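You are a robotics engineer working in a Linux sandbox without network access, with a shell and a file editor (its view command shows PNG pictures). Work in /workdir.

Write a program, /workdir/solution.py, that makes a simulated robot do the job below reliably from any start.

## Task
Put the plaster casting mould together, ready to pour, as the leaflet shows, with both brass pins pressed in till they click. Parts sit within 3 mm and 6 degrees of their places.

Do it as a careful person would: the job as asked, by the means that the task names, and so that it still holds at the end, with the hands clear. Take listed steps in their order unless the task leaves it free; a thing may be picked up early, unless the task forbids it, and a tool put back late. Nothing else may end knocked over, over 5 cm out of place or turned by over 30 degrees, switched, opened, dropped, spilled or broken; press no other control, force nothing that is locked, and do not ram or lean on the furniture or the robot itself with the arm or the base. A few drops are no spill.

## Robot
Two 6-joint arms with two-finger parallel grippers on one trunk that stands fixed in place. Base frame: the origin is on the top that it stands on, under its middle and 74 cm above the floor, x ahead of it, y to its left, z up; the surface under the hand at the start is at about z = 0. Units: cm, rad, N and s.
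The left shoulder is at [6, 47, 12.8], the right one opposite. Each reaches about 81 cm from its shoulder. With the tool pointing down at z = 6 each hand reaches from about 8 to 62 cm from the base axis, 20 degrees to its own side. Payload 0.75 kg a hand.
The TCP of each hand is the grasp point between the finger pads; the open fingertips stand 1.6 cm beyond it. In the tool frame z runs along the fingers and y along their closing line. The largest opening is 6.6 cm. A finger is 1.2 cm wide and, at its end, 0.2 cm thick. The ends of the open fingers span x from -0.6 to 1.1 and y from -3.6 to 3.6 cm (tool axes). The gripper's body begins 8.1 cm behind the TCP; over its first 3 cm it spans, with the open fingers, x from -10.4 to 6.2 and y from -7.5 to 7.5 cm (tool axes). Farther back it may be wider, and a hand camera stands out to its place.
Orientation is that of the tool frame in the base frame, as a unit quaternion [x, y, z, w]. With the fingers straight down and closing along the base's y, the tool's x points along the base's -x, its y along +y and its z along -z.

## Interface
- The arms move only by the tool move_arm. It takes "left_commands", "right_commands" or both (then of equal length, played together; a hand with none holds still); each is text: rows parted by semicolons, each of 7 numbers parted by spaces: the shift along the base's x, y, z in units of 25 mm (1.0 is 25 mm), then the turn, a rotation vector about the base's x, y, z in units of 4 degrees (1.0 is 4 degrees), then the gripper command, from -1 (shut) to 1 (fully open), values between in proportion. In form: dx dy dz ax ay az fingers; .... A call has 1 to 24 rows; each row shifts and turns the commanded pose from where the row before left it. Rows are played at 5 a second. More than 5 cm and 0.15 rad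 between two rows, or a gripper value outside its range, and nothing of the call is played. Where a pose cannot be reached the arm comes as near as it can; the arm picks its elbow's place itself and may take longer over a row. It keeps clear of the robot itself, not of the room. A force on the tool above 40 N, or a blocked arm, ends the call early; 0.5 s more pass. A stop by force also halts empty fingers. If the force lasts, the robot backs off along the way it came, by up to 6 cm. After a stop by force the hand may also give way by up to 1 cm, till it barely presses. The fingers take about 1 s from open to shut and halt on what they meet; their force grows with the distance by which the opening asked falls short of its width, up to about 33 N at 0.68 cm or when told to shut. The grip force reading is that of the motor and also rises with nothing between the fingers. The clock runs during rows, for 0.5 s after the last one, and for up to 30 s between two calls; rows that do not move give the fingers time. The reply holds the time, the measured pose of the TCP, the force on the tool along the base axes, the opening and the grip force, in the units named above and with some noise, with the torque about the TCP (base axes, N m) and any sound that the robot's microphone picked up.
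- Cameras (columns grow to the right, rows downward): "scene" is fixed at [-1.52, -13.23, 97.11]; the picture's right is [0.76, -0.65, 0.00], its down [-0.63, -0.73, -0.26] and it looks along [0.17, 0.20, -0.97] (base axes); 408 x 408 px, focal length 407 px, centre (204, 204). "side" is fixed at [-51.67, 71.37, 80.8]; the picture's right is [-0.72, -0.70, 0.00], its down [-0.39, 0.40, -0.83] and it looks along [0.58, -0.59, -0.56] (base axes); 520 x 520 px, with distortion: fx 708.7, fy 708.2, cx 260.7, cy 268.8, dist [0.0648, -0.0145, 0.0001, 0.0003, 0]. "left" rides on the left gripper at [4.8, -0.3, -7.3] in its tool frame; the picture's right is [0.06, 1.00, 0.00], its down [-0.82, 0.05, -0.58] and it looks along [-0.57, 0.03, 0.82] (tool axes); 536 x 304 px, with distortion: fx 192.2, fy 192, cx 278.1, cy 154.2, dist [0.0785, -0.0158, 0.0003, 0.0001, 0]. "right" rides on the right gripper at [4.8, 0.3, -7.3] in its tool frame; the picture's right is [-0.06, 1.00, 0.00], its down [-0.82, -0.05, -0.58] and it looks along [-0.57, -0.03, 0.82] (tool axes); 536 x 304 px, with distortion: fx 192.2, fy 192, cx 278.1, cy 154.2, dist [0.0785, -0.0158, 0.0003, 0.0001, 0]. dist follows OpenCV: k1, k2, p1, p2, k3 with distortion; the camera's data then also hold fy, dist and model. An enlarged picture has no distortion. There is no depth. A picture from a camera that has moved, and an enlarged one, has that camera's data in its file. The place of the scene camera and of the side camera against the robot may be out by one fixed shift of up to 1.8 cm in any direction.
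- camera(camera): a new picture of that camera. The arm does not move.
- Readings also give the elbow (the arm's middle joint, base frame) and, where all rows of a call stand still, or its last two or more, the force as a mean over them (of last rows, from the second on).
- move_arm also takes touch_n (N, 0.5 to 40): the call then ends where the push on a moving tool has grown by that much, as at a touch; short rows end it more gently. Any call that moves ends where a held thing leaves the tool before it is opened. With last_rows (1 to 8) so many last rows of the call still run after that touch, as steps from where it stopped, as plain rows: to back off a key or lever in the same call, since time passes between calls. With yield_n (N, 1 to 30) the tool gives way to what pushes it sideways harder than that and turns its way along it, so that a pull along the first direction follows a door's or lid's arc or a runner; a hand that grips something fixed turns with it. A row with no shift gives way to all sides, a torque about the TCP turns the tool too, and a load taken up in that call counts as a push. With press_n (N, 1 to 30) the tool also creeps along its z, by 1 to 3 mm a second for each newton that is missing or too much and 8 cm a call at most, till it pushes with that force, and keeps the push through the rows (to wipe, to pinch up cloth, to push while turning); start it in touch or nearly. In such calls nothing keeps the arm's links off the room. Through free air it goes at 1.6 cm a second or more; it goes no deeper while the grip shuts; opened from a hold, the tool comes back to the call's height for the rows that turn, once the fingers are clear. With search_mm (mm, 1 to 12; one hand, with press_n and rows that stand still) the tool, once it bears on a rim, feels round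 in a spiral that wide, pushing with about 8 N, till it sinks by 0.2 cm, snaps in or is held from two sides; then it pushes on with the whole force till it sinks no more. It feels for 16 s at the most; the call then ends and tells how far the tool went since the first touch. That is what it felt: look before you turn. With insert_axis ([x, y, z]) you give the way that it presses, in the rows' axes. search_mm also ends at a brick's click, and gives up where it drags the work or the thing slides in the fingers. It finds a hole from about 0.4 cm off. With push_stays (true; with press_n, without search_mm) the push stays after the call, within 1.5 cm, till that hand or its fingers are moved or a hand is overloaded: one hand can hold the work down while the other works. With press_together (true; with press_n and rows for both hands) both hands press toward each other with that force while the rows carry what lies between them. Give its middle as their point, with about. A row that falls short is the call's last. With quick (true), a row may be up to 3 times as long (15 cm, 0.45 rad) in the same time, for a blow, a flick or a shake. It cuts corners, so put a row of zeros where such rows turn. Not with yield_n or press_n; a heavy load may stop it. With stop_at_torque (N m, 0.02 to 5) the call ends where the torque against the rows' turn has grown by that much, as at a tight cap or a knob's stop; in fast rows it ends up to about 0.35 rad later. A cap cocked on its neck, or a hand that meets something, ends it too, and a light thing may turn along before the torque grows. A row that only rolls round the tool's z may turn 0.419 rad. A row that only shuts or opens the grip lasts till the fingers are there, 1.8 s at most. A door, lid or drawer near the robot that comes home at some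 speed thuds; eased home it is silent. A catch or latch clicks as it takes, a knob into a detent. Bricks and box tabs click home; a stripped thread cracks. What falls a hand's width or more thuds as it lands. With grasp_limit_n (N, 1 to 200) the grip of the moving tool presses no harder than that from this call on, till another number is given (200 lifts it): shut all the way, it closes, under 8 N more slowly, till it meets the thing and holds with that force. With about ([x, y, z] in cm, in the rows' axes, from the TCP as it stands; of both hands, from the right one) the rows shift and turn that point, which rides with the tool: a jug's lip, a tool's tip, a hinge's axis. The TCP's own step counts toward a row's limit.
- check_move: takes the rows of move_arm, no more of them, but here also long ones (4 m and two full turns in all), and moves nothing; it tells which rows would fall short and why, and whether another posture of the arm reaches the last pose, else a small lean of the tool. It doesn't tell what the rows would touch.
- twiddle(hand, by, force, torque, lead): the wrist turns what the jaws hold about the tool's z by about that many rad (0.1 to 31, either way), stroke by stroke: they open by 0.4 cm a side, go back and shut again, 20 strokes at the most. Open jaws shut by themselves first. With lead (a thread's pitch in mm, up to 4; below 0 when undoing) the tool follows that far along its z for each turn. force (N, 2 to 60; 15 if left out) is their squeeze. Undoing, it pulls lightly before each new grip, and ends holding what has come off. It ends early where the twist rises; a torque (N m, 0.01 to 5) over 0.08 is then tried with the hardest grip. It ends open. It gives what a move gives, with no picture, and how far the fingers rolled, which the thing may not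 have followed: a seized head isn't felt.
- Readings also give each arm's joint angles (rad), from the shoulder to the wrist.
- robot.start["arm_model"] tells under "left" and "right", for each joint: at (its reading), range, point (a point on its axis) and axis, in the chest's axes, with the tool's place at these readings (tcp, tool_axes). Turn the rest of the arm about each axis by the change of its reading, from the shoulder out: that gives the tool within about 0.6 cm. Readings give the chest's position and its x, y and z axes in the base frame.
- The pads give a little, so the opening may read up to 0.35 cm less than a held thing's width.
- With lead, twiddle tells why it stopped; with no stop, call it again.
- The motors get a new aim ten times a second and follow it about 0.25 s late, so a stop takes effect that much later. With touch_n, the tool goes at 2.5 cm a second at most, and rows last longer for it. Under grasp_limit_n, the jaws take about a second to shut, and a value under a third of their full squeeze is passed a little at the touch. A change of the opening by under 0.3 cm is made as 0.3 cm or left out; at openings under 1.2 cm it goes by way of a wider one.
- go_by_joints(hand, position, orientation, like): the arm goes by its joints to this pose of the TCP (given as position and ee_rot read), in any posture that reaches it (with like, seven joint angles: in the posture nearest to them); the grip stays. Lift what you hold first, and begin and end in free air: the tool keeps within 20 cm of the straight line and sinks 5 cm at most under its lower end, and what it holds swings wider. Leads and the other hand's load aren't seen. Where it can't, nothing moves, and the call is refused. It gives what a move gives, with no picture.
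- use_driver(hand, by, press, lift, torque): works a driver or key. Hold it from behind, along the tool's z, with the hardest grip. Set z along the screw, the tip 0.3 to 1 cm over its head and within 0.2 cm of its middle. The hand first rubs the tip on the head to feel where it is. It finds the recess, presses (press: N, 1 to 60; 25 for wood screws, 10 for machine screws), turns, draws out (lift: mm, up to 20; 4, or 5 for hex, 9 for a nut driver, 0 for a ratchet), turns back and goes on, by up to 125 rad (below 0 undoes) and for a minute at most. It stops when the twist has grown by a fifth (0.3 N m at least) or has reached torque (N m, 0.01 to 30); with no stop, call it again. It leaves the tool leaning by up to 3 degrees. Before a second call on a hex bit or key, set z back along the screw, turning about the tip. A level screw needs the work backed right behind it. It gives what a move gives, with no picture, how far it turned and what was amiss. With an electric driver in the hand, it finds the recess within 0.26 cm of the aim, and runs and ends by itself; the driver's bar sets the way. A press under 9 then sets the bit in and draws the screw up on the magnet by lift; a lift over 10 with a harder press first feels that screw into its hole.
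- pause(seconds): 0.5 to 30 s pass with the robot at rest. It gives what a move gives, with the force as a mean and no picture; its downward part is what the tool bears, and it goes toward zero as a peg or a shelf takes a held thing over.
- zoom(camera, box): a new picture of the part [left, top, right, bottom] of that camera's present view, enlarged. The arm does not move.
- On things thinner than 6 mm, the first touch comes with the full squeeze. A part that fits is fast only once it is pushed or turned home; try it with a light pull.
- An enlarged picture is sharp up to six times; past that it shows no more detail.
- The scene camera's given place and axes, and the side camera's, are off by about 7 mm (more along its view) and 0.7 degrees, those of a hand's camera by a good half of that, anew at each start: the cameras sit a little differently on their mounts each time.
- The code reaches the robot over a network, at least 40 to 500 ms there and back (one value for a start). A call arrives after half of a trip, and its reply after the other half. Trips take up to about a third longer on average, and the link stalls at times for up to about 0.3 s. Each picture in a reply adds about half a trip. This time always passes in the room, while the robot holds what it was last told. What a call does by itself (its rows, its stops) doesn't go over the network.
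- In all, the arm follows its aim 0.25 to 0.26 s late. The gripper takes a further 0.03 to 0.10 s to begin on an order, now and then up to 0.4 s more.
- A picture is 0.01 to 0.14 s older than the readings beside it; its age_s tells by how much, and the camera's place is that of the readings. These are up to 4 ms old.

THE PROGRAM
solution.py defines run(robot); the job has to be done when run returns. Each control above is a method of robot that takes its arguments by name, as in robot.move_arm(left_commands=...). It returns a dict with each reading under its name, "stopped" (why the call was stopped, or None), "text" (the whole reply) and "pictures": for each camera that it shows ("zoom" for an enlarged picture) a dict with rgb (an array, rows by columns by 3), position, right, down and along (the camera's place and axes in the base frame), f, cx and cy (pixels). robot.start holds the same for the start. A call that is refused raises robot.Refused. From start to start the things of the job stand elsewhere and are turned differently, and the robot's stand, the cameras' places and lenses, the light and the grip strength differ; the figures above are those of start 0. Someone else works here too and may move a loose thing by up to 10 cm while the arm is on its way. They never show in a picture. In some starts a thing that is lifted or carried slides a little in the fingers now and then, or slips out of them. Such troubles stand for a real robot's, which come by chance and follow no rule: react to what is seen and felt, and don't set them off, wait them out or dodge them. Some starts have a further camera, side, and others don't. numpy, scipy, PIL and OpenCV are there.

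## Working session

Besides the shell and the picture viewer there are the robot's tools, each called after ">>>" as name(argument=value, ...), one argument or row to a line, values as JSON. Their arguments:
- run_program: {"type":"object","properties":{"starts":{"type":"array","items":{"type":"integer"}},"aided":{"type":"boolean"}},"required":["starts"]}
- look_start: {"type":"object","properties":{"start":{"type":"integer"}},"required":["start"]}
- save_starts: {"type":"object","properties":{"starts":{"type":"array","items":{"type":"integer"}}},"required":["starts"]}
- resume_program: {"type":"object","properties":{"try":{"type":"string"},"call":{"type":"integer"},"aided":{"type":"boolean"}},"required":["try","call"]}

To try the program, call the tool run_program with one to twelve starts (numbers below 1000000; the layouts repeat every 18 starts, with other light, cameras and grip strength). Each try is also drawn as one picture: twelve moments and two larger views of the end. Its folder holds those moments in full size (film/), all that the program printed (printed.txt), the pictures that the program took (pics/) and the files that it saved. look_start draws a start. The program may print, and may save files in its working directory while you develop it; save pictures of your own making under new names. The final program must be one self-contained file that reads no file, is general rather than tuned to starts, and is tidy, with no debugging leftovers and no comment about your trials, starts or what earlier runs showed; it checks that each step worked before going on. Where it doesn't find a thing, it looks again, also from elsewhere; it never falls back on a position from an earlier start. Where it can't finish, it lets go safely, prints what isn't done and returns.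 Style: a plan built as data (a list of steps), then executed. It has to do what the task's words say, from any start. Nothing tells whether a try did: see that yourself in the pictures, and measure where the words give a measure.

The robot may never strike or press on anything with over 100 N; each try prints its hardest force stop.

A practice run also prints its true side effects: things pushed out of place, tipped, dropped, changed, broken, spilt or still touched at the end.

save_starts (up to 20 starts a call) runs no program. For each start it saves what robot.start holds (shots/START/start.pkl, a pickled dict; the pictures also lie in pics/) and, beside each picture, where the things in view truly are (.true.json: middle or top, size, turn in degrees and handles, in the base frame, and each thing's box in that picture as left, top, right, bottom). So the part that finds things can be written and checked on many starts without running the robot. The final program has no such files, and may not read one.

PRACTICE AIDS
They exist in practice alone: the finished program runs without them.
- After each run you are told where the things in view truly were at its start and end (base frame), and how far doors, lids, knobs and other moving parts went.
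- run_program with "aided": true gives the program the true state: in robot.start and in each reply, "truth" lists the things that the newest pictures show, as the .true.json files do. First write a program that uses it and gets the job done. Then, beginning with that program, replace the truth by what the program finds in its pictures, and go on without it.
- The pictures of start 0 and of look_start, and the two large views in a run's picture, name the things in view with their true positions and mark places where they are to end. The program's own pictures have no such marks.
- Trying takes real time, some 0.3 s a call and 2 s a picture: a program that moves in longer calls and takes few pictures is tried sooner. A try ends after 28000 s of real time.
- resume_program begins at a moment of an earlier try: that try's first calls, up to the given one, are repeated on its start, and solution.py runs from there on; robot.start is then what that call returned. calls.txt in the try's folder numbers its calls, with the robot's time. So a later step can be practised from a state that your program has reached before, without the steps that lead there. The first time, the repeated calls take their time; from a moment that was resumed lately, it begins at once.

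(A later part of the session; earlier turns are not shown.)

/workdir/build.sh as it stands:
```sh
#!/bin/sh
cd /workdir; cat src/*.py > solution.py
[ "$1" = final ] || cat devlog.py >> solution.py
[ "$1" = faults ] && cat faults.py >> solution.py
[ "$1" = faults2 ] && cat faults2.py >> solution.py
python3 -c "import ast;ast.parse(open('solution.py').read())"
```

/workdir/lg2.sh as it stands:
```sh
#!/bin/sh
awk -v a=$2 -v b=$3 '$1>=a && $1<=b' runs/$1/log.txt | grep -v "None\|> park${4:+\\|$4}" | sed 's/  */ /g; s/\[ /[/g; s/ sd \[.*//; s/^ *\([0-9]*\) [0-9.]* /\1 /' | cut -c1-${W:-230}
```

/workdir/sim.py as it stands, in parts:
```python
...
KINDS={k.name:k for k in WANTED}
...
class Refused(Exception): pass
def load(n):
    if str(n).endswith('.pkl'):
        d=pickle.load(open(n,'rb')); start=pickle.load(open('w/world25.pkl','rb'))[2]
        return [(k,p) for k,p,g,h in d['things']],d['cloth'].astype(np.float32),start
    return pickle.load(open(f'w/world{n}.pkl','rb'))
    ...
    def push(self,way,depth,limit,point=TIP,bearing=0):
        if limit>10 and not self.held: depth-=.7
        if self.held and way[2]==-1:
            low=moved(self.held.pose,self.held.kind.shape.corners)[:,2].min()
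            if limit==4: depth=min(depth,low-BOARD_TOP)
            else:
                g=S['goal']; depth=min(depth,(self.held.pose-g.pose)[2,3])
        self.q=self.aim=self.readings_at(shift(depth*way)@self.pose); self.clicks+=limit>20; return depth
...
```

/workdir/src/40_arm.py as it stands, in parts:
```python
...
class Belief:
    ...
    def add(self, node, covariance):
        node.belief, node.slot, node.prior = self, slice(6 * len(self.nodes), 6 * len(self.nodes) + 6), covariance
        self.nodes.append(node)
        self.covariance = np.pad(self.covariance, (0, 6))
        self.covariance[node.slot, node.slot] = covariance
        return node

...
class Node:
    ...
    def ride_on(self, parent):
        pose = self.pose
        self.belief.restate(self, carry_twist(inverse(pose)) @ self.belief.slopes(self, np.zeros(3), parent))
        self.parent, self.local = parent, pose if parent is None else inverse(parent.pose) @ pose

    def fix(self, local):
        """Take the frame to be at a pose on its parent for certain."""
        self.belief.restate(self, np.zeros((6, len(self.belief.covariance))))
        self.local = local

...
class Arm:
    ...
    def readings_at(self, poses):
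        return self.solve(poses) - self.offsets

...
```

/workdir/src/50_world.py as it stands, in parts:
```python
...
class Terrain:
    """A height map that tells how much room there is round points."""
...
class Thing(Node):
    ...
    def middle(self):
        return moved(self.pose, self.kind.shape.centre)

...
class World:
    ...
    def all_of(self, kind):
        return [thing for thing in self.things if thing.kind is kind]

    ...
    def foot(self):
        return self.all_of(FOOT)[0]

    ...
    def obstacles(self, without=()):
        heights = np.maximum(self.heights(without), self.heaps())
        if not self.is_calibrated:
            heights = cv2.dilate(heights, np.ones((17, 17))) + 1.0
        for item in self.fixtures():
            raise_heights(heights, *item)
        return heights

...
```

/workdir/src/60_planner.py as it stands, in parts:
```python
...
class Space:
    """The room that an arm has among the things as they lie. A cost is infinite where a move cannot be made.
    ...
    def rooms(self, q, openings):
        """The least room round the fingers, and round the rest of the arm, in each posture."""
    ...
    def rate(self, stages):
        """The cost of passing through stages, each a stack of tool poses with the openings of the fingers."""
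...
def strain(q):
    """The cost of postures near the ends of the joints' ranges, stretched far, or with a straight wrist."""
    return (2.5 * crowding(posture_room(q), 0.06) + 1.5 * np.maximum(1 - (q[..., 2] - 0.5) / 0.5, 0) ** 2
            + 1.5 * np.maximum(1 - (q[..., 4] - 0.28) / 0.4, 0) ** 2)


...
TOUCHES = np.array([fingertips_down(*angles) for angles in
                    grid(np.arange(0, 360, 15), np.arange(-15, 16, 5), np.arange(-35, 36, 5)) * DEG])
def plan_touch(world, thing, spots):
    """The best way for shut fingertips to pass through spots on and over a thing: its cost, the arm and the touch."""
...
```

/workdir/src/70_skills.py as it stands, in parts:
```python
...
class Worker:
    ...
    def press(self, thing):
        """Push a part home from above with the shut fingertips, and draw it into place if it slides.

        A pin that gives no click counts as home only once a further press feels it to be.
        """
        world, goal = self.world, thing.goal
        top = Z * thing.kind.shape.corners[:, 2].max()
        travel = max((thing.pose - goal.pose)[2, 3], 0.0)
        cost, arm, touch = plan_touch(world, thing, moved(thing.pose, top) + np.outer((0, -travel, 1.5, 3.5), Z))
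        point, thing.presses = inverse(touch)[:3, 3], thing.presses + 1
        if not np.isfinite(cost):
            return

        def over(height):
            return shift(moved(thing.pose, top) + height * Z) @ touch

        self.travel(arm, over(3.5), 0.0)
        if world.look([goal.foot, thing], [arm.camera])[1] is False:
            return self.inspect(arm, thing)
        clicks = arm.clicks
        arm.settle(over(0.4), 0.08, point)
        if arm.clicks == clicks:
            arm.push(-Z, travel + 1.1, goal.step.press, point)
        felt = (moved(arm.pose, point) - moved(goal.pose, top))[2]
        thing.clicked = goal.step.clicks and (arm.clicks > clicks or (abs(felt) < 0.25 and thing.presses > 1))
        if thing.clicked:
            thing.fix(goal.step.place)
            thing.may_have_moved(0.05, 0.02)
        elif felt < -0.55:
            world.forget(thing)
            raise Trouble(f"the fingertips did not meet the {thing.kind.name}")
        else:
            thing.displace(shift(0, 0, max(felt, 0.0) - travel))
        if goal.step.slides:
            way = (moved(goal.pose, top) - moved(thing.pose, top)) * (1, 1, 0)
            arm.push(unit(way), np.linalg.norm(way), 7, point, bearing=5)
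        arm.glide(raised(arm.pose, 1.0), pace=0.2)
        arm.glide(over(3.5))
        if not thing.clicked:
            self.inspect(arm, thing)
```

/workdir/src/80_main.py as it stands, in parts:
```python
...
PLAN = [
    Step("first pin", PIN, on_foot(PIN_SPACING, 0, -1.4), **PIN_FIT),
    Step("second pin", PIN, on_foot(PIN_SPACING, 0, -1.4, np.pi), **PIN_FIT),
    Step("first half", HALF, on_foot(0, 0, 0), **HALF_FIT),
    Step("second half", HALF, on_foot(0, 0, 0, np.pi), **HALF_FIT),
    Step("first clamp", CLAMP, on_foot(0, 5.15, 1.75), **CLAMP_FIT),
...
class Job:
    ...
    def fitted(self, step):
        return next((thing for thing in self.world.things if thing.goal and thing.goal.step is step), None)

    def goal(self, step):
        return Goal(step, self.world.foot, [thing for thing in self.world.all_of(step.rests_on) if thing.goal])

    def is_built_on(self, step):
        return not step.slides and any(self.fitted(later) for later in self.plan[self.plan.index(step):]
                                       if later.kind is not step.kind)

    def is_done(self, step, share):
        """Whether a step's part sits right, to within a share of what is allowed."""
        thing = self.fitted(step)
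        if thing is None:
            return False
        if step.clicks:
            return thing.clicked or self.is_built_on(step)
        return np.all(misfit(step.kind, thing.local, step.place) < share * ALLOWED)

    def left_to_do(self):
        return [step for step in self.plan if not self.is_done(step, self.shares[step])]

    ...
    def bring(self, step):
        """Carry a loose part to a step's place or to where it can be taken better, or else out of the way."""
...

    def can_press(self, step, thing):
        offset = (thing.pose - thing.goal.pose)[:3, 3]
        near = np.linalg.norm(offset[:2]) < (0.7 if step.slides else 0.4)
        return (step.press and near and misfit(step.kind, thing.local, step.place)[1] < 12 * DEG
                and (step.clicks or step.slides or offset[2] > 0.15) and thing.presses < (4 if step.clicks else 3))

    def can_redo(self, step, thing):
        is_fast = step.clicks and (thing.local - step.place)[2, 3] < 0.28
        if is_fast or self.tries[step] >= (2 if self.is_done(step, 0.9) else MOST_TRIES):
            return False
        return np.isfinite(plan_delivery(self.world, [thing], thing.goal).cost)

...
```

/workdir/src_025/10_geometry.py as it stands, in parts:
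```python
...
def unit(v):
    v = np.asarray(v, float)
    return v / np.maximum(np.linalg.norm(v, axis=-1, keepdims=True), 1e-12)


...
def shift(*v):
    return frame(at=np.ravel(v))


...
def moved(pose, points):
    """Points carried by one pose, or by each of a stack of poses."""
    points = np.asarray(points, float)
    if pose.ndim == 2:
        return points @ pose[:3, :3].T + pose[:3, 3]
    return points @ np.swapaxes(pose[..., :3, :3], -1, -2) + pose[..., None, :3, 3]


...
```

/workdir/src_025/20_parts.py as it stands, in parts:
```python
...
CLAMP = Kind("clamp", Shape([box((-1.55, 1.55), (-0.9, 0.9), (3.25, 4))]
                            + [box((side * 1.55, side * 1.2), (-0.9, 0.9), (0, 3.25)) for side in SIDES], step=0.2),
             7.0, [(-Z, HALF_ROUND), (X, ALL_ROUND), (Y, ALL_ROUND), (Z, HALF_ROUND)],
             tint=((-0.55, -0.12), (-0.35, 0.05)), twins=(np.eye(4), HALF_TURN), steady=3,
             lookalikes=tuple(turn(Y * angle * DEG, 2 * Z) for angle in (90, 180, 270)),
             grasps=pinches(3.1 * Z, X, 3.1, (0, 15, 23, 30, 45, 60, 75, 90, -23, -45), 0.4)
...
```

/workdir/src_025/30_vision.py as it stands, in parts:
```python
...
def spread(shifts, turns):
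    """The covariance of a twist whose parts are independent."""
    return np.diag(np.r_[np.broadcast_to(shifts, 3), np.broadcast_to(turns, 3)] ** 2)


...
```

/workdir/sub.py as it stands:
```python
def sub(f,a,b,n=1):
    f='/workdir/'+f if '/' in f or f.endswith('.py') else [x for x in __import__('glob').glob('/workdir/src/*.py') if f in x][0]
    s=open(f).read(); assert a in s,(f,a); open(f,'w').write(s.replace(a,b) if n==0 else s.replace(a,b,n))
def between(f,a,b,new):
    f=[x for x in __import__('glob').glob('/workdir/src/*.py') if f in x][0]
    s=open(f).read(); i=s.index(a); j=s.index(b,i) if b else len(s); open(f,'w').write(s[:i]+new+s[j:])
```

```bash
cd /workdir; cat src/20_parts.py; W=220 sh lg2.sh 026_start241 545 632 | cut -c1-220 | head -120
```

```text
# ------------------------------------------------------------------ the gripper

TIP = np.array([0.33, 0.0, 1.6])
WIDEST = 6.6
BLADE = np.vstack([box((-0.17, 0.83), (0, 0.1), (1.6,)), box((-1.84, 1.91), (0.43, 2.19), (-3.5,))])
KNUCKLE = np.vstack([BLADE[4:], box((-2.9, 3.0), (0.5, 2.65), (-4.5, -5.6)), box((-2.2, 2.2), (0.5, 2.6), (-7,))])
SIDES = (1, -1)
FINGERS = [Shape([BLADE * (1, side, 1), KNUCKLE * (1, side, 1)]) for side in SIDES]
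BLADES = [Shape([BLADE * (1, side, 1)], step=0.2,
                hollow=lambda p: (p[:, 2] < -2.6) | ((p[:, 0] > 0.9) & (np.abs(p[:, 1]) < 0.4))) for side in SIDES]
PALM = Shape([box((-2.4, 2.4), (-7.5, 7.5), (-9.8, -7)), box((-3.5, 2.5), (-3.3, 3.3), (-23, -9.8)),
              box((-11.7, -3.5), (-2.6, 2.6), (-13.8, -9.2)), box((2.4, 6.3), (-1.3, 1.3), (-9, -7))], step=3)
LINK = Shape([box((-3, 3), (-3.8, 3.8), (-3, 32))], step=3)


def finger_points():
    """Points over the skin of one finger, at an opening of zero."""
    rows = []
    for k, share in enumerate(np.linspace(0, 1, 13)):
        low_in, low_out, high_in, high_out = BLADE[:4] + share * (BLADE[4:] - BLADE[:4])
        rows += [low_in, low_out, high_in, high_out] + [(low_out + high_out) / 2, (low_in + high_in) / 2] * (k % 3 == 0)
    return np.vstack([rows, grid((-2.9, 0, 3.0), (0.5, 2.65), (-4.5, -5.6))])


FINGER_POINTS = finger_points()
TIP_LEEWAY = np.tile(np.clip(0.2 * (FINGER_POINTS[:, 2:] - 0.6), 0, 0.2) * Z, (2, 1))
PALM_BALLS = np.array([(x, y, -8.4, 1.6) for x in (-1.1, 1.1) for y in (-6.2, -3.1, 0, 3.1, 6.2)] + [
    (5.1, 0, -8, 1.4), (-9.2, -0.8, -11.4, 2.6), (-9.2, 0.8, -11.4, 2.6), (-5.3, 0, -12, 2.4),
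    (0, 0, -12, 3.2), (0, 0, -16, 3.4), (0, 0, -20, 4.2)])


# ------------------------------------------------------------------ the things of the job

@dataclass
class Grasp:
    """The tool's pose in the part's frame, the width between the pads, and how much worse than the best it is."""
    pose: np.ndarray
    width: float
    cost: float

    @property
    def opening(self):
        return min(self.width + (1.2 if self.width > 4 else 0.9), WIDEST)


@dataclass(eq=False)
class Kind:
    name: str
    shape: Shape
    detail: float               # pixels to the centimetre that a search needs
    rests: list                 # the ways it lies: its own direction that points down, and the headings that differ
    tint: tuple = None          # ranges of log(red / green) and log(green² / red / blue), against the foot's white
    tinted: Shape = None        # what has that tint, if not all of it
    twins: tuple = (np.eye(4),)
    lookalikes: tuple = ()      # turns that leave its outline nearly the same, unless it is seen from one direction
    telling: tuple = (0, 1, 0)  # that direction
    is_round: bool = False
    grasps: list = field(default_factory=list)
    feel_down: float = 0.0      # how much deeper than a grasp says the fingertips feel for the table
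    steady: int = 1             # how many of the ways it lies are fit for setting it down

    def __post_init__(self):
        self.tinted, self.tint_weight = self.tinted or self.shape, 1.0 if self.tint else 0.0

    @property
    def tilt(self):
        """How far from level it may be found: only the parts to be picked up lie about anyhow."""
        return 0.1 if self.grasps else 0.012


def pinches(spot, closing, width, leans, depth, cost=0.0, ahead=-Z):
    """Grasps that shut on a spot, the fingers pointing along `ahead` turned about the closing line."""
    grasps = []
    for lean, side in itertools.product(leans, SIDES):
        along = turn(closing * lean * DEG)[:3, :3] @ ahead
        rot = np.c_[np.cross(side * closing, along), side * closing, along]
        beyond = depth(lean * DEG) if callable(depth) else depth
        grasps.append(Grasp(frame(rot, spot + beyond * along - rot @ TIP), width, cost + min(abs(lean) / 90, 1) ** 2))
    return grasps


def pin_depth(lean):
    """How far the fingertips can pass the axis of a lying pin and stay clear of the table."""
    return (0.48 - 0.5 * np.cos(lean)) / max(np.sin(lean), 0.2) if lean > 0.3 else 0.2


def half_shape():
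    cavity = np.array([(1.8, 0), (2.5, 1.6), (2.6, 3.0), (2.0, 4.8), (1.1, 6.2), (1.1, 10.2)])
    arc = dict(sides=16, arc=(-np.pi / 2, np.pi / 2))
    body = prism([(0, -4), (2.6, -4), (4, -2.6), (4, 2.6), (2.6, 4), (0, 4)], (0, 6.2))
    neck = box((0, 2.6), (-2.6, 2.6), (6.2, 9.55))
    spigot = lathe([(1.7, 9.55), (1.7, 10.2)], **arc)
    lug = box((4, 7), (-1.6, 1.6), (0, 1.6))
    flange = np.vstack([box((0, 1.1), (4, 6.15), (0, 4.6)), box((0, 0.9), (4, 6.15), (5,))])
    lines = [(np.insert(cavity * (side, 1), 0, 0, axis=1), -X) for side in SIDES]
    lines += [(ring(1.1, 10.2, **arc), Z), (ring(0.7, 1.6, (PIN_SPACING, 0), sides=16), Z)]
    return Shape([body, neck, spigot, lug, flange, flange * (1, -1, 1)], lines, step=0.35,
                 hollow=lambda p: np.hypot(p[:, 0], p[:, 1]) < np.interp(p[:, 2], *cavity.T[::-1]) - 0.01)


PIN_SPACING, FOOT_TOP, BOARD_TOP = 5.4, 2.8, 1.2
HALF_TURN = turn(Z * np.pi)
ALL_ROUND, HALF_ROUND, NO_HEADING = 2 * np.pi, np.pi, 0.0
SPIN = 15 * DEG                 # the step by which a round part is tried about its axis
HOLDERS = [box((-9, 1), (7.9, 11.1), (BOARD_TOP, 2.6)), box((6.3, 10.7), (6.3, 10.7), (BOARD_TOP, 3.8))]

FOOT = Kind("foot", Shape([box((-7.8, 7.8), (-6.6, 6.6), (0, FOOT_TOP))],
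                          [(ring(0.64, FOOT_TOP, (side * PIN_SPACING, 0), sides=16), Z) for side in SIDES]
                          + [(ring(1.72, FOOT_TOP), Z)], step=0.4),
            3.0, [(-Z, HALF_ROUND)])

BOARD = Kind("board", Shape([box((-34, 34), (-13, 13), (0, BOARD_TOP)), *HOLDERS],
                            [(ring(0.66, 2.6, (x, 9.5), sides=12), Z) for x in (-7, -1)]
                            + [(ring(1.08, 3.8, (8.5, 8.5), sides=12), Z)], step=0.8),
             2.0, [(-Z, ALL_ROUND)], tint=((0.24, 0.55), (0.0, 0.25)), tinted=Shape(HOLDERS, step=5))

PAGE = shift(0, -9.65, 0.45) @ turn(X * 59.75 * DEG)
PRINT = [[(x, 0.6, 0), (x, 26.7, 0)] for x in (-6.72, 6.72)] + [
    [(9.4, 0.95, 0), (17.5, 0.95, 0), (17.5, 7.7, 0), (9.4, 7.7, 0), (9.4, 0.95, 0)]]
LEAFLET = Kind("leaflet", Shape([moved(PAGE, box((-21, 21), (-0.1, 29.9), (-0.1, 0)))],
                                [(moved(PAGE, line), PAGE[:3, 2]) for line in PRINT], step=1.2),
               2.5, [(-Z, ALL_ROUND)], tint=((-0.03, 0.04), (-0.06, 0.05)))

PIN = Kind("pin", Shape([lathe([(0.45, 0), (0.6, 0.15), (0.6, 3.85), (0.45, 4)], sides=24)], step=0.15),
           8.0, [(X, HALF_ROUND), (-Z, NO_HEADING)], tint=((0.05, 0.55), (0.36, 1.2)),
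           twins=(np.eye(4), turn(Y * np.pi, 2 * Z)), is_round=True, feel_down=0.25,
           grasps=pinches(2.9 * Z, Y, 1.2, (0, 10, 47, 54, 61, 70), pin_depth)
           + pinches(2.9 * Z, Y, 1.2, (20, 30, 39, 80), pin_depth, 2.0)
           + pinches(2 * Z, Y, 1.2, (60, 90), pin_depth, 1.0)
           + [grasp for side in SIDES
              for grasp in pinches(2 * Z + side * Y / 4, Z, 4.0, (0, 7.5), 0.15, 1.0, ahead=-X)])

HALF = Kind("half", half_shape(), 4.0,
            [(-Z, ALL_ROUND), (-X, ALL_ROUND), ((0.87, 0, 0.48), ALL_ROUND), ((0.6, 0.78, 0.15), ALL_ROUND),
             ((0.6, -0.78, 0.15), ALL_ROUND)],
            grasps=pinches(np.array([1.6, 0, 7.8]), Y, 5.2, range(-80, 81, 10), 0.7)
            + [grasp for side in SIDES for grasp in pinches(np.array([1.3, side * 1.85, 8.2]), X, 2.6,
                                                            side * np.array([0, -20, -40, -60, -90]), 0.6, 5.5)])

CLAMP = Kind("clamp", Shape([box((-1.55, 1.55), (-0.9, 0.9), (3.25, 4))]
                            + [box((side * 1.55, side * 1.2), (-0.9, 0.9), (0, 3.25)) for side in SIDES], step=0.2),
             7.0, [(-Z, HALF_ROUND), (X, ALL_ROUND), (Y, ALL_ROUND), (Z, HALF_ROUND)],
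             tint=((-0.55, -0.12), (-0.35, 0.05)), twins=(np.eye(4), HALF_TURN), steady=3,
             lookalikes=tuple(turn(Y * angle * DEG, 2 * Z) for angle in (90, 180, 270)),
             grasps=pinches(3.1 * Z, X, 3.1, (0, 15, 23, 30, 45, 60, 75, 90, -23, -45), 0.4)
             + pinches(np.array([0, 0.25, 3.4]), X, 3.1, (0, 19, 22, 25, 28, 32), 0.15, 0.7)
             + pinches(3.6 * Z, Y, 1.8, (0, 15, 30), 0.6, 0.5)
             + pinches(2 * Z, X, 3.1, (105, 120, 135, 150, 180), 0.4)
             + pinches(np.array([1.1, 0, 3.5]), Y, 1.8, range(45, 151, 15), 0.35, 0.5)
             + pinches(np.array([1.2, 0, 2]), Z, 4.0, range(-135, 136, 15), 0.45, 2.0, ahead=-X))

COLLAR = Kind("collar", Shape([lathe([(2.7, 0), (2.7, 3.2)])], [(ring(1.1, 3.2), Z), (ring(1.8, 0), -Z)]),
              5.0, [(-Z, NO_HEADING), (X, ALL_ROUND), (Z, NO_HEADING)], is_round=True, steady=2,
              lookalikes=(turn(X * np.pi, 1.6 * Z),), telling=(0, 0.5, 0.87),
              grasps=pinches(1.7 * Z, Y, 5.4, (0, 15, 30, 45, 53, 60, 66, 72, 78), 0.7)
              + pinches(1.6 * Z, Y, 5.4, (90, 105, 120, 128, 135, 150), 0.7, 1.0))

FUNNEL = Kind("funnel", Shape([lathe([(0.9, 0), (0.9, 1.8)], sides=24), lathe([(1.4, 1.8), (2.72, 3.4), (2.75, 4.75)])],
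                              [(ring(0.8, 2.2), Z)], mouth=(2.5, 4.75), step=0.2),
              5.0, [(-Z, NO_HEADING), ((0.88, 0, -0.47), ALL_ROUND), (X, ALL_ROUND), (Z, NO_HEADING)],
              tint=((0.55, 3.0), (-3.0, -0.25)), is_round=True, steady=2,
              grasps=pinches(4.0 * Z, Y, 5.45, (0, 15, 30, 45, 60), 0.6)
              + pinches(4.0 * Z, Y, 5.45, (75, 90, 120, 135), 0.5, 2.0))

SEATS = {PIN: [(-7, 9.5, 1.4, 0.9), (-1, 9.5, 1.4, 0.9)], FUNNEL: [(8.5, 8.5, 1.8, 1.3)]}
PARTS = (FUNNEL, HALF, COLLAR, CLAMP, PIN)
WANTED = {FOOT: 1, BOARD: 1, LEAFLET: 1, FUNNEL: 1, HALF: 2, COLLAR: 1, CLAMP: 2, PIN: 2}
546 push 1.19 lim 5 -> 1.27 -1,0,-3.0|-6,-2,3 -1,0,-3.2|-1,-1,3 -1,1,-3.3|-1,-1,4 -1,1,-3.4|-6,-2,5 -1,1,-3.7|-2,-1,6 -2,0,-12.7|3,1,3 -2,0,-12.8|-0,0,-0
546 > let_go right foot@[55.3 -6.9 2.6]
547 jaws 2.70 -> 2.76
549 > inspect right clamp@[60.2 -6.9 10. ]
550 jaws 6.60 -> 6.54
551 o219 right half True q0.81 seen0.50 d10 mm [-1. -0.3 0.2] deg [-0. 0.1 0.1]
551 o220 right clamp True q0.80 seen0.18 d2 mm [0.4 0.2 0.9] deg [-0. 0. 0.1]
551 o221 right clamp True q0.85 seen0.69 d2 mm [-1.4 0.1 0.9] deg [-0. -0.1 -0.8]
552 o222 scene foot True q0.89 seen0.21 d1 mm [-0.2 -0.2 0.1] deg [-0. -0. -0.]
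552 o223 scene clamp True q0.85 seen0.84 d8 mm [-1.5 -1.3 -0.1] deg [-0. -0.2 0.5]
553 o224 side foot True q0.84 seen0.33 d0 mm [-0.1 -0. 0. ] deg [0. 0. -0.]
553 o225 side clamp True q0.84 seen0.75 d2 mm [-0.1 -0. -0. ] deg [-0.2 -0.3 -0.7]
553 SITS second clamp [-1.1 1.9 0.6] 1.1deg TRUE [-0. 3. 1.] t0 footerr [-5. -4. -0.]
553 > advance second clamp
553 > press clamp@[60.2 -7. 7.8]
553 > travel right P([59.9 -7.8 14.6] z[0.23 0.53 -0.82] x[0.19 0.8 0.57]) 0.00
554 jaws 0.00 -> 0.0
556 jaws 0.00 -> 0.0
557 o225 right foot True q0.91 seen0.10 d2 mm [1.1 0.2 0.7] deg [0.1 -0.2 -0. ]
557 o225 right clamp True q0.73 seen0.03 d0 mm [-0. 0. -0.] deg [-0. -0. 0.]
563 TROUBLE something is in the way of the right hand
563 > take_stock
563 > get_clear right
564 > get_clear left
564 > survey False
573 o226 scene foot True q0.72 seen0.21 d0 mm [-0.1 -0.1 0. ] deg [0. 0. -0.]
573 o227 scene funnel True q0.79 seen1.00 d0 mm [-0.3 0.3 -0. ] deg [0.1 -0.1 0. ]
573 o228 scene half True q0.54 seen0.84 d0 mm [0. -0.1 -0. ] deg [0. -0. -0.]
573 o229 scene half True q0.50 seen0.92 d4 mm [-0.6 0.1 0.1] deg [-0. -0. -0.]
573 o230 scene collar True q0.81 seen1.00 d0 mm [-0. -0.1 -0. ] deg [-0. 0. 0.]
573 o231 scene clamp True q0.61 seen0.84 d1 mm [0. 0.3 0.1] deg [0. -0. -0.]
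573 o232 scene clamp True q0.81 seen0.75 d0 mm [-0.1 0.2 0.1] deg [0. -0.1 -0. ]
573 o232 scene pin True q0.72 seen0.15 d0 mm [-0. -0.1 -0. ] deg [0.1 -0. 0. ]
573 o232 scene pin True q0.80 seen0.15 d0 mm [-0.1 -0.1 0. ] deg [-0. -0. -0.]
573 > advance second clamp
573 > press clamp@[60.2 -7. 7.8]
573 > travel right P([59.9 -7.8 14.6] z[0.23 0.53 -0.82] x[0.19 0.8 0.57]) 0.00
575 jaws 0.00 -> 0.0
576 o232 right foot True q0.95 seen0.10 d1 mm [0.6 0.7 0.2] deg [0.1 -0.2 0.1]
576 o232 right clamp True q0.90 seen0.02 d2 mm [0. 0.7 0.1] deg [-0.1 -0.1 0. ]
582 TROUBLE something is in the way of the right hand
582 > take_stock
582 > get_clear right
583 > get_clear left
583 > survey False
592 o233 scene foot True q0.73 seen0.21 d0 mm [-0.1 -0. 0. ] deg [0. 0. -0.]
592 o234 scene funnel True q0.84 seen1.00 d0 mm [-0.1 0.1 -0.1] deg [0. -0.1 0. ]
592 o235 scene half True q0.52 seen0.84 d0 mm [0. 0.1 0. ] deg [-0. -0. 0.]
592 o236 scene half True q0.50 seen0.92 d6 mm [-0.6 0.2 0.2] deg [-0. -0.1 0. ]
592 o237 scene collar True q0.81 seen1.00 d0 mm [-0. -0.1 -0. ] deg [-0. 0. 0.]
592 o238 scene clamp True q0.61 seen0.85 d2 mm [-0.1 0.4 0.1] deg [0. -0. 0.1]
592 o239 scene clamp True q0.80 seen0.74 d1 mm [-0.2 0. 0.1] deg [0. -0.1 -0. ]
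592 o239 scene pin True q0.72 seen0.15 d0 mm [-0. -0.1 0. ] deg [0. -0. 0.]
592 o239 scene pin True q0.80 seen0.15 d0 mm [-0.1 -0.1 0. ] deg [0. -0. -0.]
592 > advance second clamp
592 > press clamp@[60.2 -7. 7.8]
592 > travel right P([59.8 -7.3 15. ] z[0.24 0.57 -0.79] x[0.08 -0.82 -0.57]) 0.00
594 jaws 0.00 -> 0.0
595 o240 right clamp True q0.88 seen0.66 d4 mm [-1.5 1.5 -0.1] deg [-0.2 0.2 0.2]
604 settle 9 calls miss mm [1.1 -1.7 0.8] 0.9deg
619 push 1.19 lim 15 -> 0.48 0,0,-0.5|-3,-4,2 1,0,-2.0|-5,-6,3 1,1,-2.0|4,-1,5 2,1,-3.2|10,2,9 2,1,-3.2|7,1,8 2,1,-3.5|5,0,9 2,1,-4.0|4,-0,10 2,1,-4.0|10,3,13 2,1,-4.2|12,4,15 2,1,-4.4|7,1,14 2,1,-4.4|12,4,17 2,1,-4.5|4,
623 push 0.22 lim 7 -> 0.23 0,1,-4.3|-10,-7,3 1,1,-4.3|-10,-7,4 2,2,-4.3|1,-0,5 1,2,-1.1|-4,-4,-1
625 > inspect right clamp@[60.2 -7. 8.3]
625 > travel right P([59.5 -11.7 14.6] z[0.11 0.63 -0.77] x[0.13 0.75 0.64]) 6.60
628 jaws 6.60 -> 6.57
629 o240 right foot True q0.96 seen0.10 d6 mm [-1.3 -2.1 -0.4] deg [-0.3 0.2 0.1]
629 o240 right half True q0.64 seen0.15 d2 mm [0.6 -0.1 -0.6] deg [0.1 0. 0. ]
629 o242 right collar True q0.77 seen0.89 d0 mm [0.2 0.1 0.2] deg [0. 0.1 -0.1]
629 o243 right clamp True q0.59 seen0.18 d5 mm [-0.6 -0.3 0.9] deg [0. 0.1 0.1]
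629 o243 right pin True q0.77 seen0.15 d0 mm [-0.2 -0.2 0.1] deg [0. 0. -0.]
629 o244 right clamp True q0.81 seen0.77 d8 mm [-2.3 2.1 -0. ] deg [0. -0.1 0.2]
629 identify clamp [60.2 -7.1 8.8] 0.68
630 o245 scene foot True q0.92 seen0.16 d26 mm [-1.3 0.2 0.2] deg [-0. 0.1 -0.1]
630 o246 scene clamp True q0.83 seen0.92 d8 mm [-1.2 0.5 0.6] deg [0. 0.1 0.3]
631 o247 side foot True q0.84 seen0.31 d24 mm [-1.3 0.3 0.2] deg [-0. -0. -0.1]
631 o248 side clamp True q0.85 seen0.75 d4 mm [-0.6 0.2 0.3] deg [0.1 -0.1 -0.2]
631 SITS second clamp [2.3 2.9 1. ] 0.3deg TRUE [3. 2. 1.] t0 footerr [-4. -5. -0.]
631 > advance second clamp
631 > advance collar
631 > make_sure collar@[52.4 7.1 2.8]
631 > pick T(collar@[52.4 7.1 2.8] cost 3.2 left lean 53 w5.4 )
631 > travel left P([53.4 11.5 6.8] z[-0.18 -0.78 -0.61] x[0.14 0.59 -0.8 ]) 6.60
```

```bash
cd /workdir; cat > t49.py <<'E'
from dev import *
import sim,types,time
things,cloth,start=sim.load(sys.argv[1]); d=pickle.load(open(sys.argv[1],'rb'))
job=Job(types.SimpleNamespace(start=start,Refused=Exception),PLAN); w=job.world; w.heaps=lambda:cloth
for k,p in things: w.things.append(w.belief.add(Thing(sim.KINDS[k],p),spread(.1,.01)))
for a,(q,o,*_) in zip(w.arms,d['arms']): a.calibrated=True; a.q=q; a.offsets=o
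t=max(w.all_of(CLAMP),key=lambda t:t.middle[0]); print(t.middle)
terrain=Terrain(w.obstacles([t]))
for off in (0,.2,.4,.6):
  top=moved(t.pose,Z*4)+off*unit((t.middle-w.foot.middle)*(1,1,0))
  spots=top+np.outer((0,-.1,1.5,3.5),Z)
  stages=[(shift(s)@TOUCHES,0.) for s in spots]
  for arm in w.arms:
    sp=Space(arm,terrain); c=sp.rate(stages)+25*(1+TOUCHES[:,2,2])
    for k in np.argsort(c)[:4]:
        if not np.isfinite(c[k]): continue
        q=arm.readings_at(np.array([s[0][k] for s in stages])); f,b=sp.rooms(q,np.zeros(4))
        print(off,arm.name,round(c[k],2),TOUCHES[k][:3,2].round(2),TOUCHES[k][:3,0].round(2),f.round(2),b.round(1),strain(q).round(1))
E
python3 t49.py runs/026_start241/world0563.pkl; grep -n "class Terrain" -A45 src/50_world.py; grep -n "def obstacles" -A25 src/50_world.py
```

```text
[60.23 -7.05  7.79]
0 right 14.72 [ 0.23  0.53 -0.82] [0.19 0.8  0.57] [-0.12 -0.12 -0.12  0.88] [1.5 1.5 2.5 3.3] [0.6 0.6 0.9 2.4]
0.2 right 14.02 [ 0.24  0.57 -0.79] [ 0.08 -0.82 -0.57] [-0.12 -0.12  0.38  1.12] [1.5 1.5 2.3 3.7] [0.5 0.4 0.6 1. ]
0.2 right 14.18 [ 0.31  0.51 -0.8 ] [0.16 0.81 0.57] [-0.12 -0.12 -0.12  0.88] [1.1 1.  1.9 3.9] [0.2 0.2 0.3 0.6]
0.4 right 11.95 [ 0.24  0.57 -0.79] [ 0.08 -0.82 -0.57] [ 0.08 -0.02  0.38  1.12] [1.5 1.5 2.3 3.5] [0.5 0.5 0.7 1.2]
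0.4 right 13.89 [ 0.24  0.57 -0.79] [-0.08  0.82  0.57] [-0.12 -0.12  0.47  1.12] [1.5 1.5 1.9 3.3] [0.4 0.4 0.6 0.9]
0.4 right 13.97 [ 0.31  0.51 -0.8 ] [-0.16 -0.81 -0.57] [-0.12 -0.12  0.05  1.  ] [1.3 1.2 2.3 3.9] [0.4 0.4 0.6 1. ]
0.4 right 14.27 [ 0.31  0.51 -0.8 ] [0.16 0.81 0.57] [-0.12 -0.12 -0.12  1.09] [1.1 1.  1.9 3.9] [0.3 0.3 0.4 0.7]
0.6 right 10.2 [ 0.24  0.57 -0.79] [-0.08  0.82  0.57] [0.12 0.08 0.47 1.12] [1.5 1.5 1.9 3.3] [0.5 0.5 0.6 1. ]
0.6 right 12.93 [ 0.24  0.57 -0.79] [ 0.08 -0.82 -0.57] [ 0.08 -0.02  0.38  1.13] [1.5 1.5 2.3 3.3] [0.6 0.6 0.8 2.2]
0.6 right 14.1 [ 0.31  0.51 -0.8 ] [-0.16 -0.81 -0.57] [-0.12 -0.12  0.12  1.12] [1.3 1.2 2.3 3.7] [0.5 0.5 0.7 1.1]
0.6 right 14.28 [ 0.37  0.41 -0.83] [0.16 0.85 0.49] [-0.12 -0.12 -0.12  0.9 ] [0.9 0.8 1.8 3.8] [0.4 0.3 0.5 0.9]
33:class Terrain:
34-    """A height map that tells how much room there is round points."""
35-    REACHES = np.array([-1, 0, 1, 2, 3, 4, 6, 8, 12, 16, 22, 30])
36-
37-    def __init__(self, heights):
38-        self.heights = heights
39-        kernels = [cv2.getStructuringElement(form, (3, 3)) for form in (cv2.MORPH_CROSS, cv2.MORPH_RECT)]
40-        grown = itertools.accumulate(range(self.REACHES[-1]), lambda h, k: cv2.dilate(h, kernels[k % 2]),
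41-                                     initial=heights)
42-        layers = [layer for k, layer in enumerate(grown) if k in self.REACHES]
43-        self.layers = np.stack([cv2.erode(heights, kernels[0])] + layers, -1)
44-        self.least = np.r_[-np.inf, (self.REACHES[:-1] + 0.5) * CELL].astype(np.float32)
45-
46-    def room(self, points):
47-        above = points[..., 2:].astype(np.float32) - self.layers[map_cells(points)]
48-        return np.maximum(above, self.least).min(-1)
49-
50-
51-# ------------------------------------------------------------------ the things on it, and the cameras
52-
53-GOOD_MATCH, NO_MATCH = 0.42, 0.28
54-IN_FINGERS = [spread((0.06, 0.015, 0.06), (0.012, 0.028, 0.008)) * scale ** 2 for scale in (0.3, 1, 4, 9)]
55-AT_REST = [spread((0.06, 0.06, 0.08), 0.02) * scale ** 2 for scale in (1, 4, 10)]
56-SEATED = [spread(0.1, (0.004, 0.004, 0.03)), *AT_REST]
57-PUSHED = [spread((way, way, 0.003), (0.0005, 0.0005, 0.07 * way)) for way in (0.03, 0.4, 1.6)]
58-SEARCHES = {  # for the parts that have no colour of their own: ways to lie, likeliest first, and the match needed
59-    HALF: [([(down, ALL_ROUND) for down in (-Z, (0.2, 0, -1))], 0.44),
60-           ([(down, ALL_ROUND) for down in ((0.1, 0.2, -1), (0.1, -0.2, -1), (-0.2, 0, -1))], 0.44),
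61-           (HALF.rests[1:], 0.58)],
62-    COLLAR: [(COLLAR.rests[::2], 0.5), ([((0.3, 0, -1), ALL_ROUND)], 0.5), (COLLAR.rests[1:2], 0.6)]}
63-
64-
65-class Thing(Node):
66-    def __init__(self, kind, local, parent=None):
67-        super().__init__(local, parent)
68-        self.kind, self.goal, self.presses, self.shunts, self.clicked = kind, None, 0, 0, False
69-        self.match, self.doubted, self.ambiguous, self.outlooks = 1.0, False, bool(kind.lookalikes), []
70-
71-    @property
72-    def middle(self):
73-        return moved(self.pose, self.kind.shape.centre)
74-
75-    @property
76-    def bottom(self):
77-        return moved(self.pose, self.kind.shape.corners)[:, 2].min()
78-
208:    def obstacles(self, without=()):
209-        heights = np.maximum(self.heights(without), self.heaps())
210-        if not self.is_calibrated:
211-            heights = cv2.dilate(heights, np.ones((17, 17))) + 1.0
212-        for item in self.fixtures():
213-            raise_heights(heights, *item)
214-        return heights
215-
216-    def screens(self, camera, without=()):
217-        """All that may stand in a camera's way to some things. The board itself hides only what lies beside it."""
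218-        beside = any(thing.kind in PARTS and thing.bottom < BOARD_TOP / 2 for thing in without)
219-        screens = [(thing.kind.shape if beside else thing.kind.tinted, thing.pose, 0.04 * (thing.kind in PARTS))
220-                   for thing in self.things if thing not in without]
221-        for arm in self.arms:
222-            frames = arm.frames(arm.q + arm.offsets)
223-            screens += [(*item, 0.06) for item in arm.fingers(FINGERS)]
224-            if arm is not camera.parent:
225-                screens += [(PALM, frames[5], 0.3), (LINK, frames[1], 0.3), (LINK, frames[2], 0.3)]
226-        return screens + [(POLE, np.eye(4), 0.0)]
227-
228-    # -------------------------------------------------------------- following things that are known
229-
230-    def align(self, camera, view, node, items, screens, detail):
231-        """Lay items that ride on a node over a picture. Gives the motion, and what to tell the belief."""
232-        view = camera.current(view)
233-        edges = expected_edges(view, items, screens)
```

```bash
cd /workdir; cp -r src src_026; cat > e1.py <<'E'
from sub import *
sub('70_','''        world, goal = self.world, thing.goal
        top = Z * thing.kind.shape.corners[:, 2].max()
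        travel = max((thing.pose - goal.pose)[2, 3], 0.0)
        cost, arm, touch = plan_touch(world, thing, moved(thing.pose, top) + np.outer((0, -travel, 1.5, 3.5), Z))
        point, thing.presses''','''        world, goal, step, options = self.world, thing.goal, thing.goal.step, []
        travel = max((thing.pose - goal.pose)[2, 3], 0.0)
        for aside in np.unique(np.outer((0, 0.5, 1), step.aside), axis=0):
            top = Z * thing.kind.shape.corners[:, 2].max() + aside
            cost, arm, touch = plan_touch(world, thing, moved(thing.pose, top) + np.outer((0, -travel, 1.5, 3.5), Z))
            options.append((cost + 3 * np.linalg.norm(aside), arm, touch, top))
        cost, arm, touch, top = min(options, key=lambda option: option[0])
        point, thing.presses''')
sub('70_','''            arm.push(-Z, travel + 1.1, goal.step.press, point)''','''            arm.push(-Z, travel + 1.1, 5 if step.slides and travel < 0.15 else step.press, point)''')
sub('70_','''thing.clicked = goal.step.clicks and''','''thing.clicked = step.clicks and''')
sub('70_','''thing.fix(goal.step.place)''','''thing.fix(step.place)''')
sub('70_','''        if goal.step.slides:
''','''        if step.slides:
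''')
sub('80_','''    def can_press(self, step, thing):''','''    def can_press(self, step, thing, most):''')
sub('80_','''offset[2] > 0.15) and thing.presses < (4 if step.clicks else 3))''','''offset[2] > 0.15) and thing.presses < most)''')
sub('80_','''        thing = self.fitted(step)
        if thing is None:
            self.bring(step)
        elif not self.is_built_on(step) and self.can_press(step, thing):
            self.worker.press(thing)
        elif not self.is_built_on(step) and self.can_redo(step, thing):
            thing.goal = None
            thing.ride_on(None)
''','''        thing, is_free = self.fitted(step), not self.is_built_on(step)
        if thing is None:
            self.bring(step)
        elif is_free and self.can_press(step, thing, most=4 if step.clicks else 3):
            self.worker.press(thing)
        elif is_free and self.can_redo(step, thing):
            thing.goal = None
            thing.ride_on(None)
        elif is_free and not self.is_done(step, 0.85) and self.can_press(step, thing, most=6):
            self.worker.press(thing)
''')
E
python3 e1.py; sh build.sh; awk 'length>120' src/*.py; grep -n "press" devlog.py sim.py | head -20; grep -c "" runs/026_start241/calls.txt; grep -n "^553\|^55[0-4] " runs/026_start241/calls.txt | cut -c1-150
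```

```text
devlog.py:5:np.set_printoptions(precision=2, suppress=True, linewidth=200)
devlog.py:43:        if name == "inspect" or (name == "press" and a[0].clicked): a = (0, a[-1]); _log("SITS", a[1].goal.step.name, np.round(10 * (moved(a[1].local, a[1].kind.shape.centre) - moved(a[1].goal.step.place, a[1].kind.shape.centre)), 1), f"{np.degrees(misfit(a[1].kind, a[1].local, a[1].goal.step.place)[1]):.1f}deg", _true(a[1]))
devlog.py:46:for _c, _ns in ((Worker, "travel calibrate survey search pick put press inspect let_go get_clear set_down make_sure look_again is_still_there drag lower_and_leave"), (Job, "advance take_stock"), (World, "forget doubt_all")):
889
550:550 1098.3 s move_arm
551:551 1098.6 s camera
552:552 1099.9 s zoom
553:553 1100.5 s zoom
554:554 1103.3 s move_arm
```

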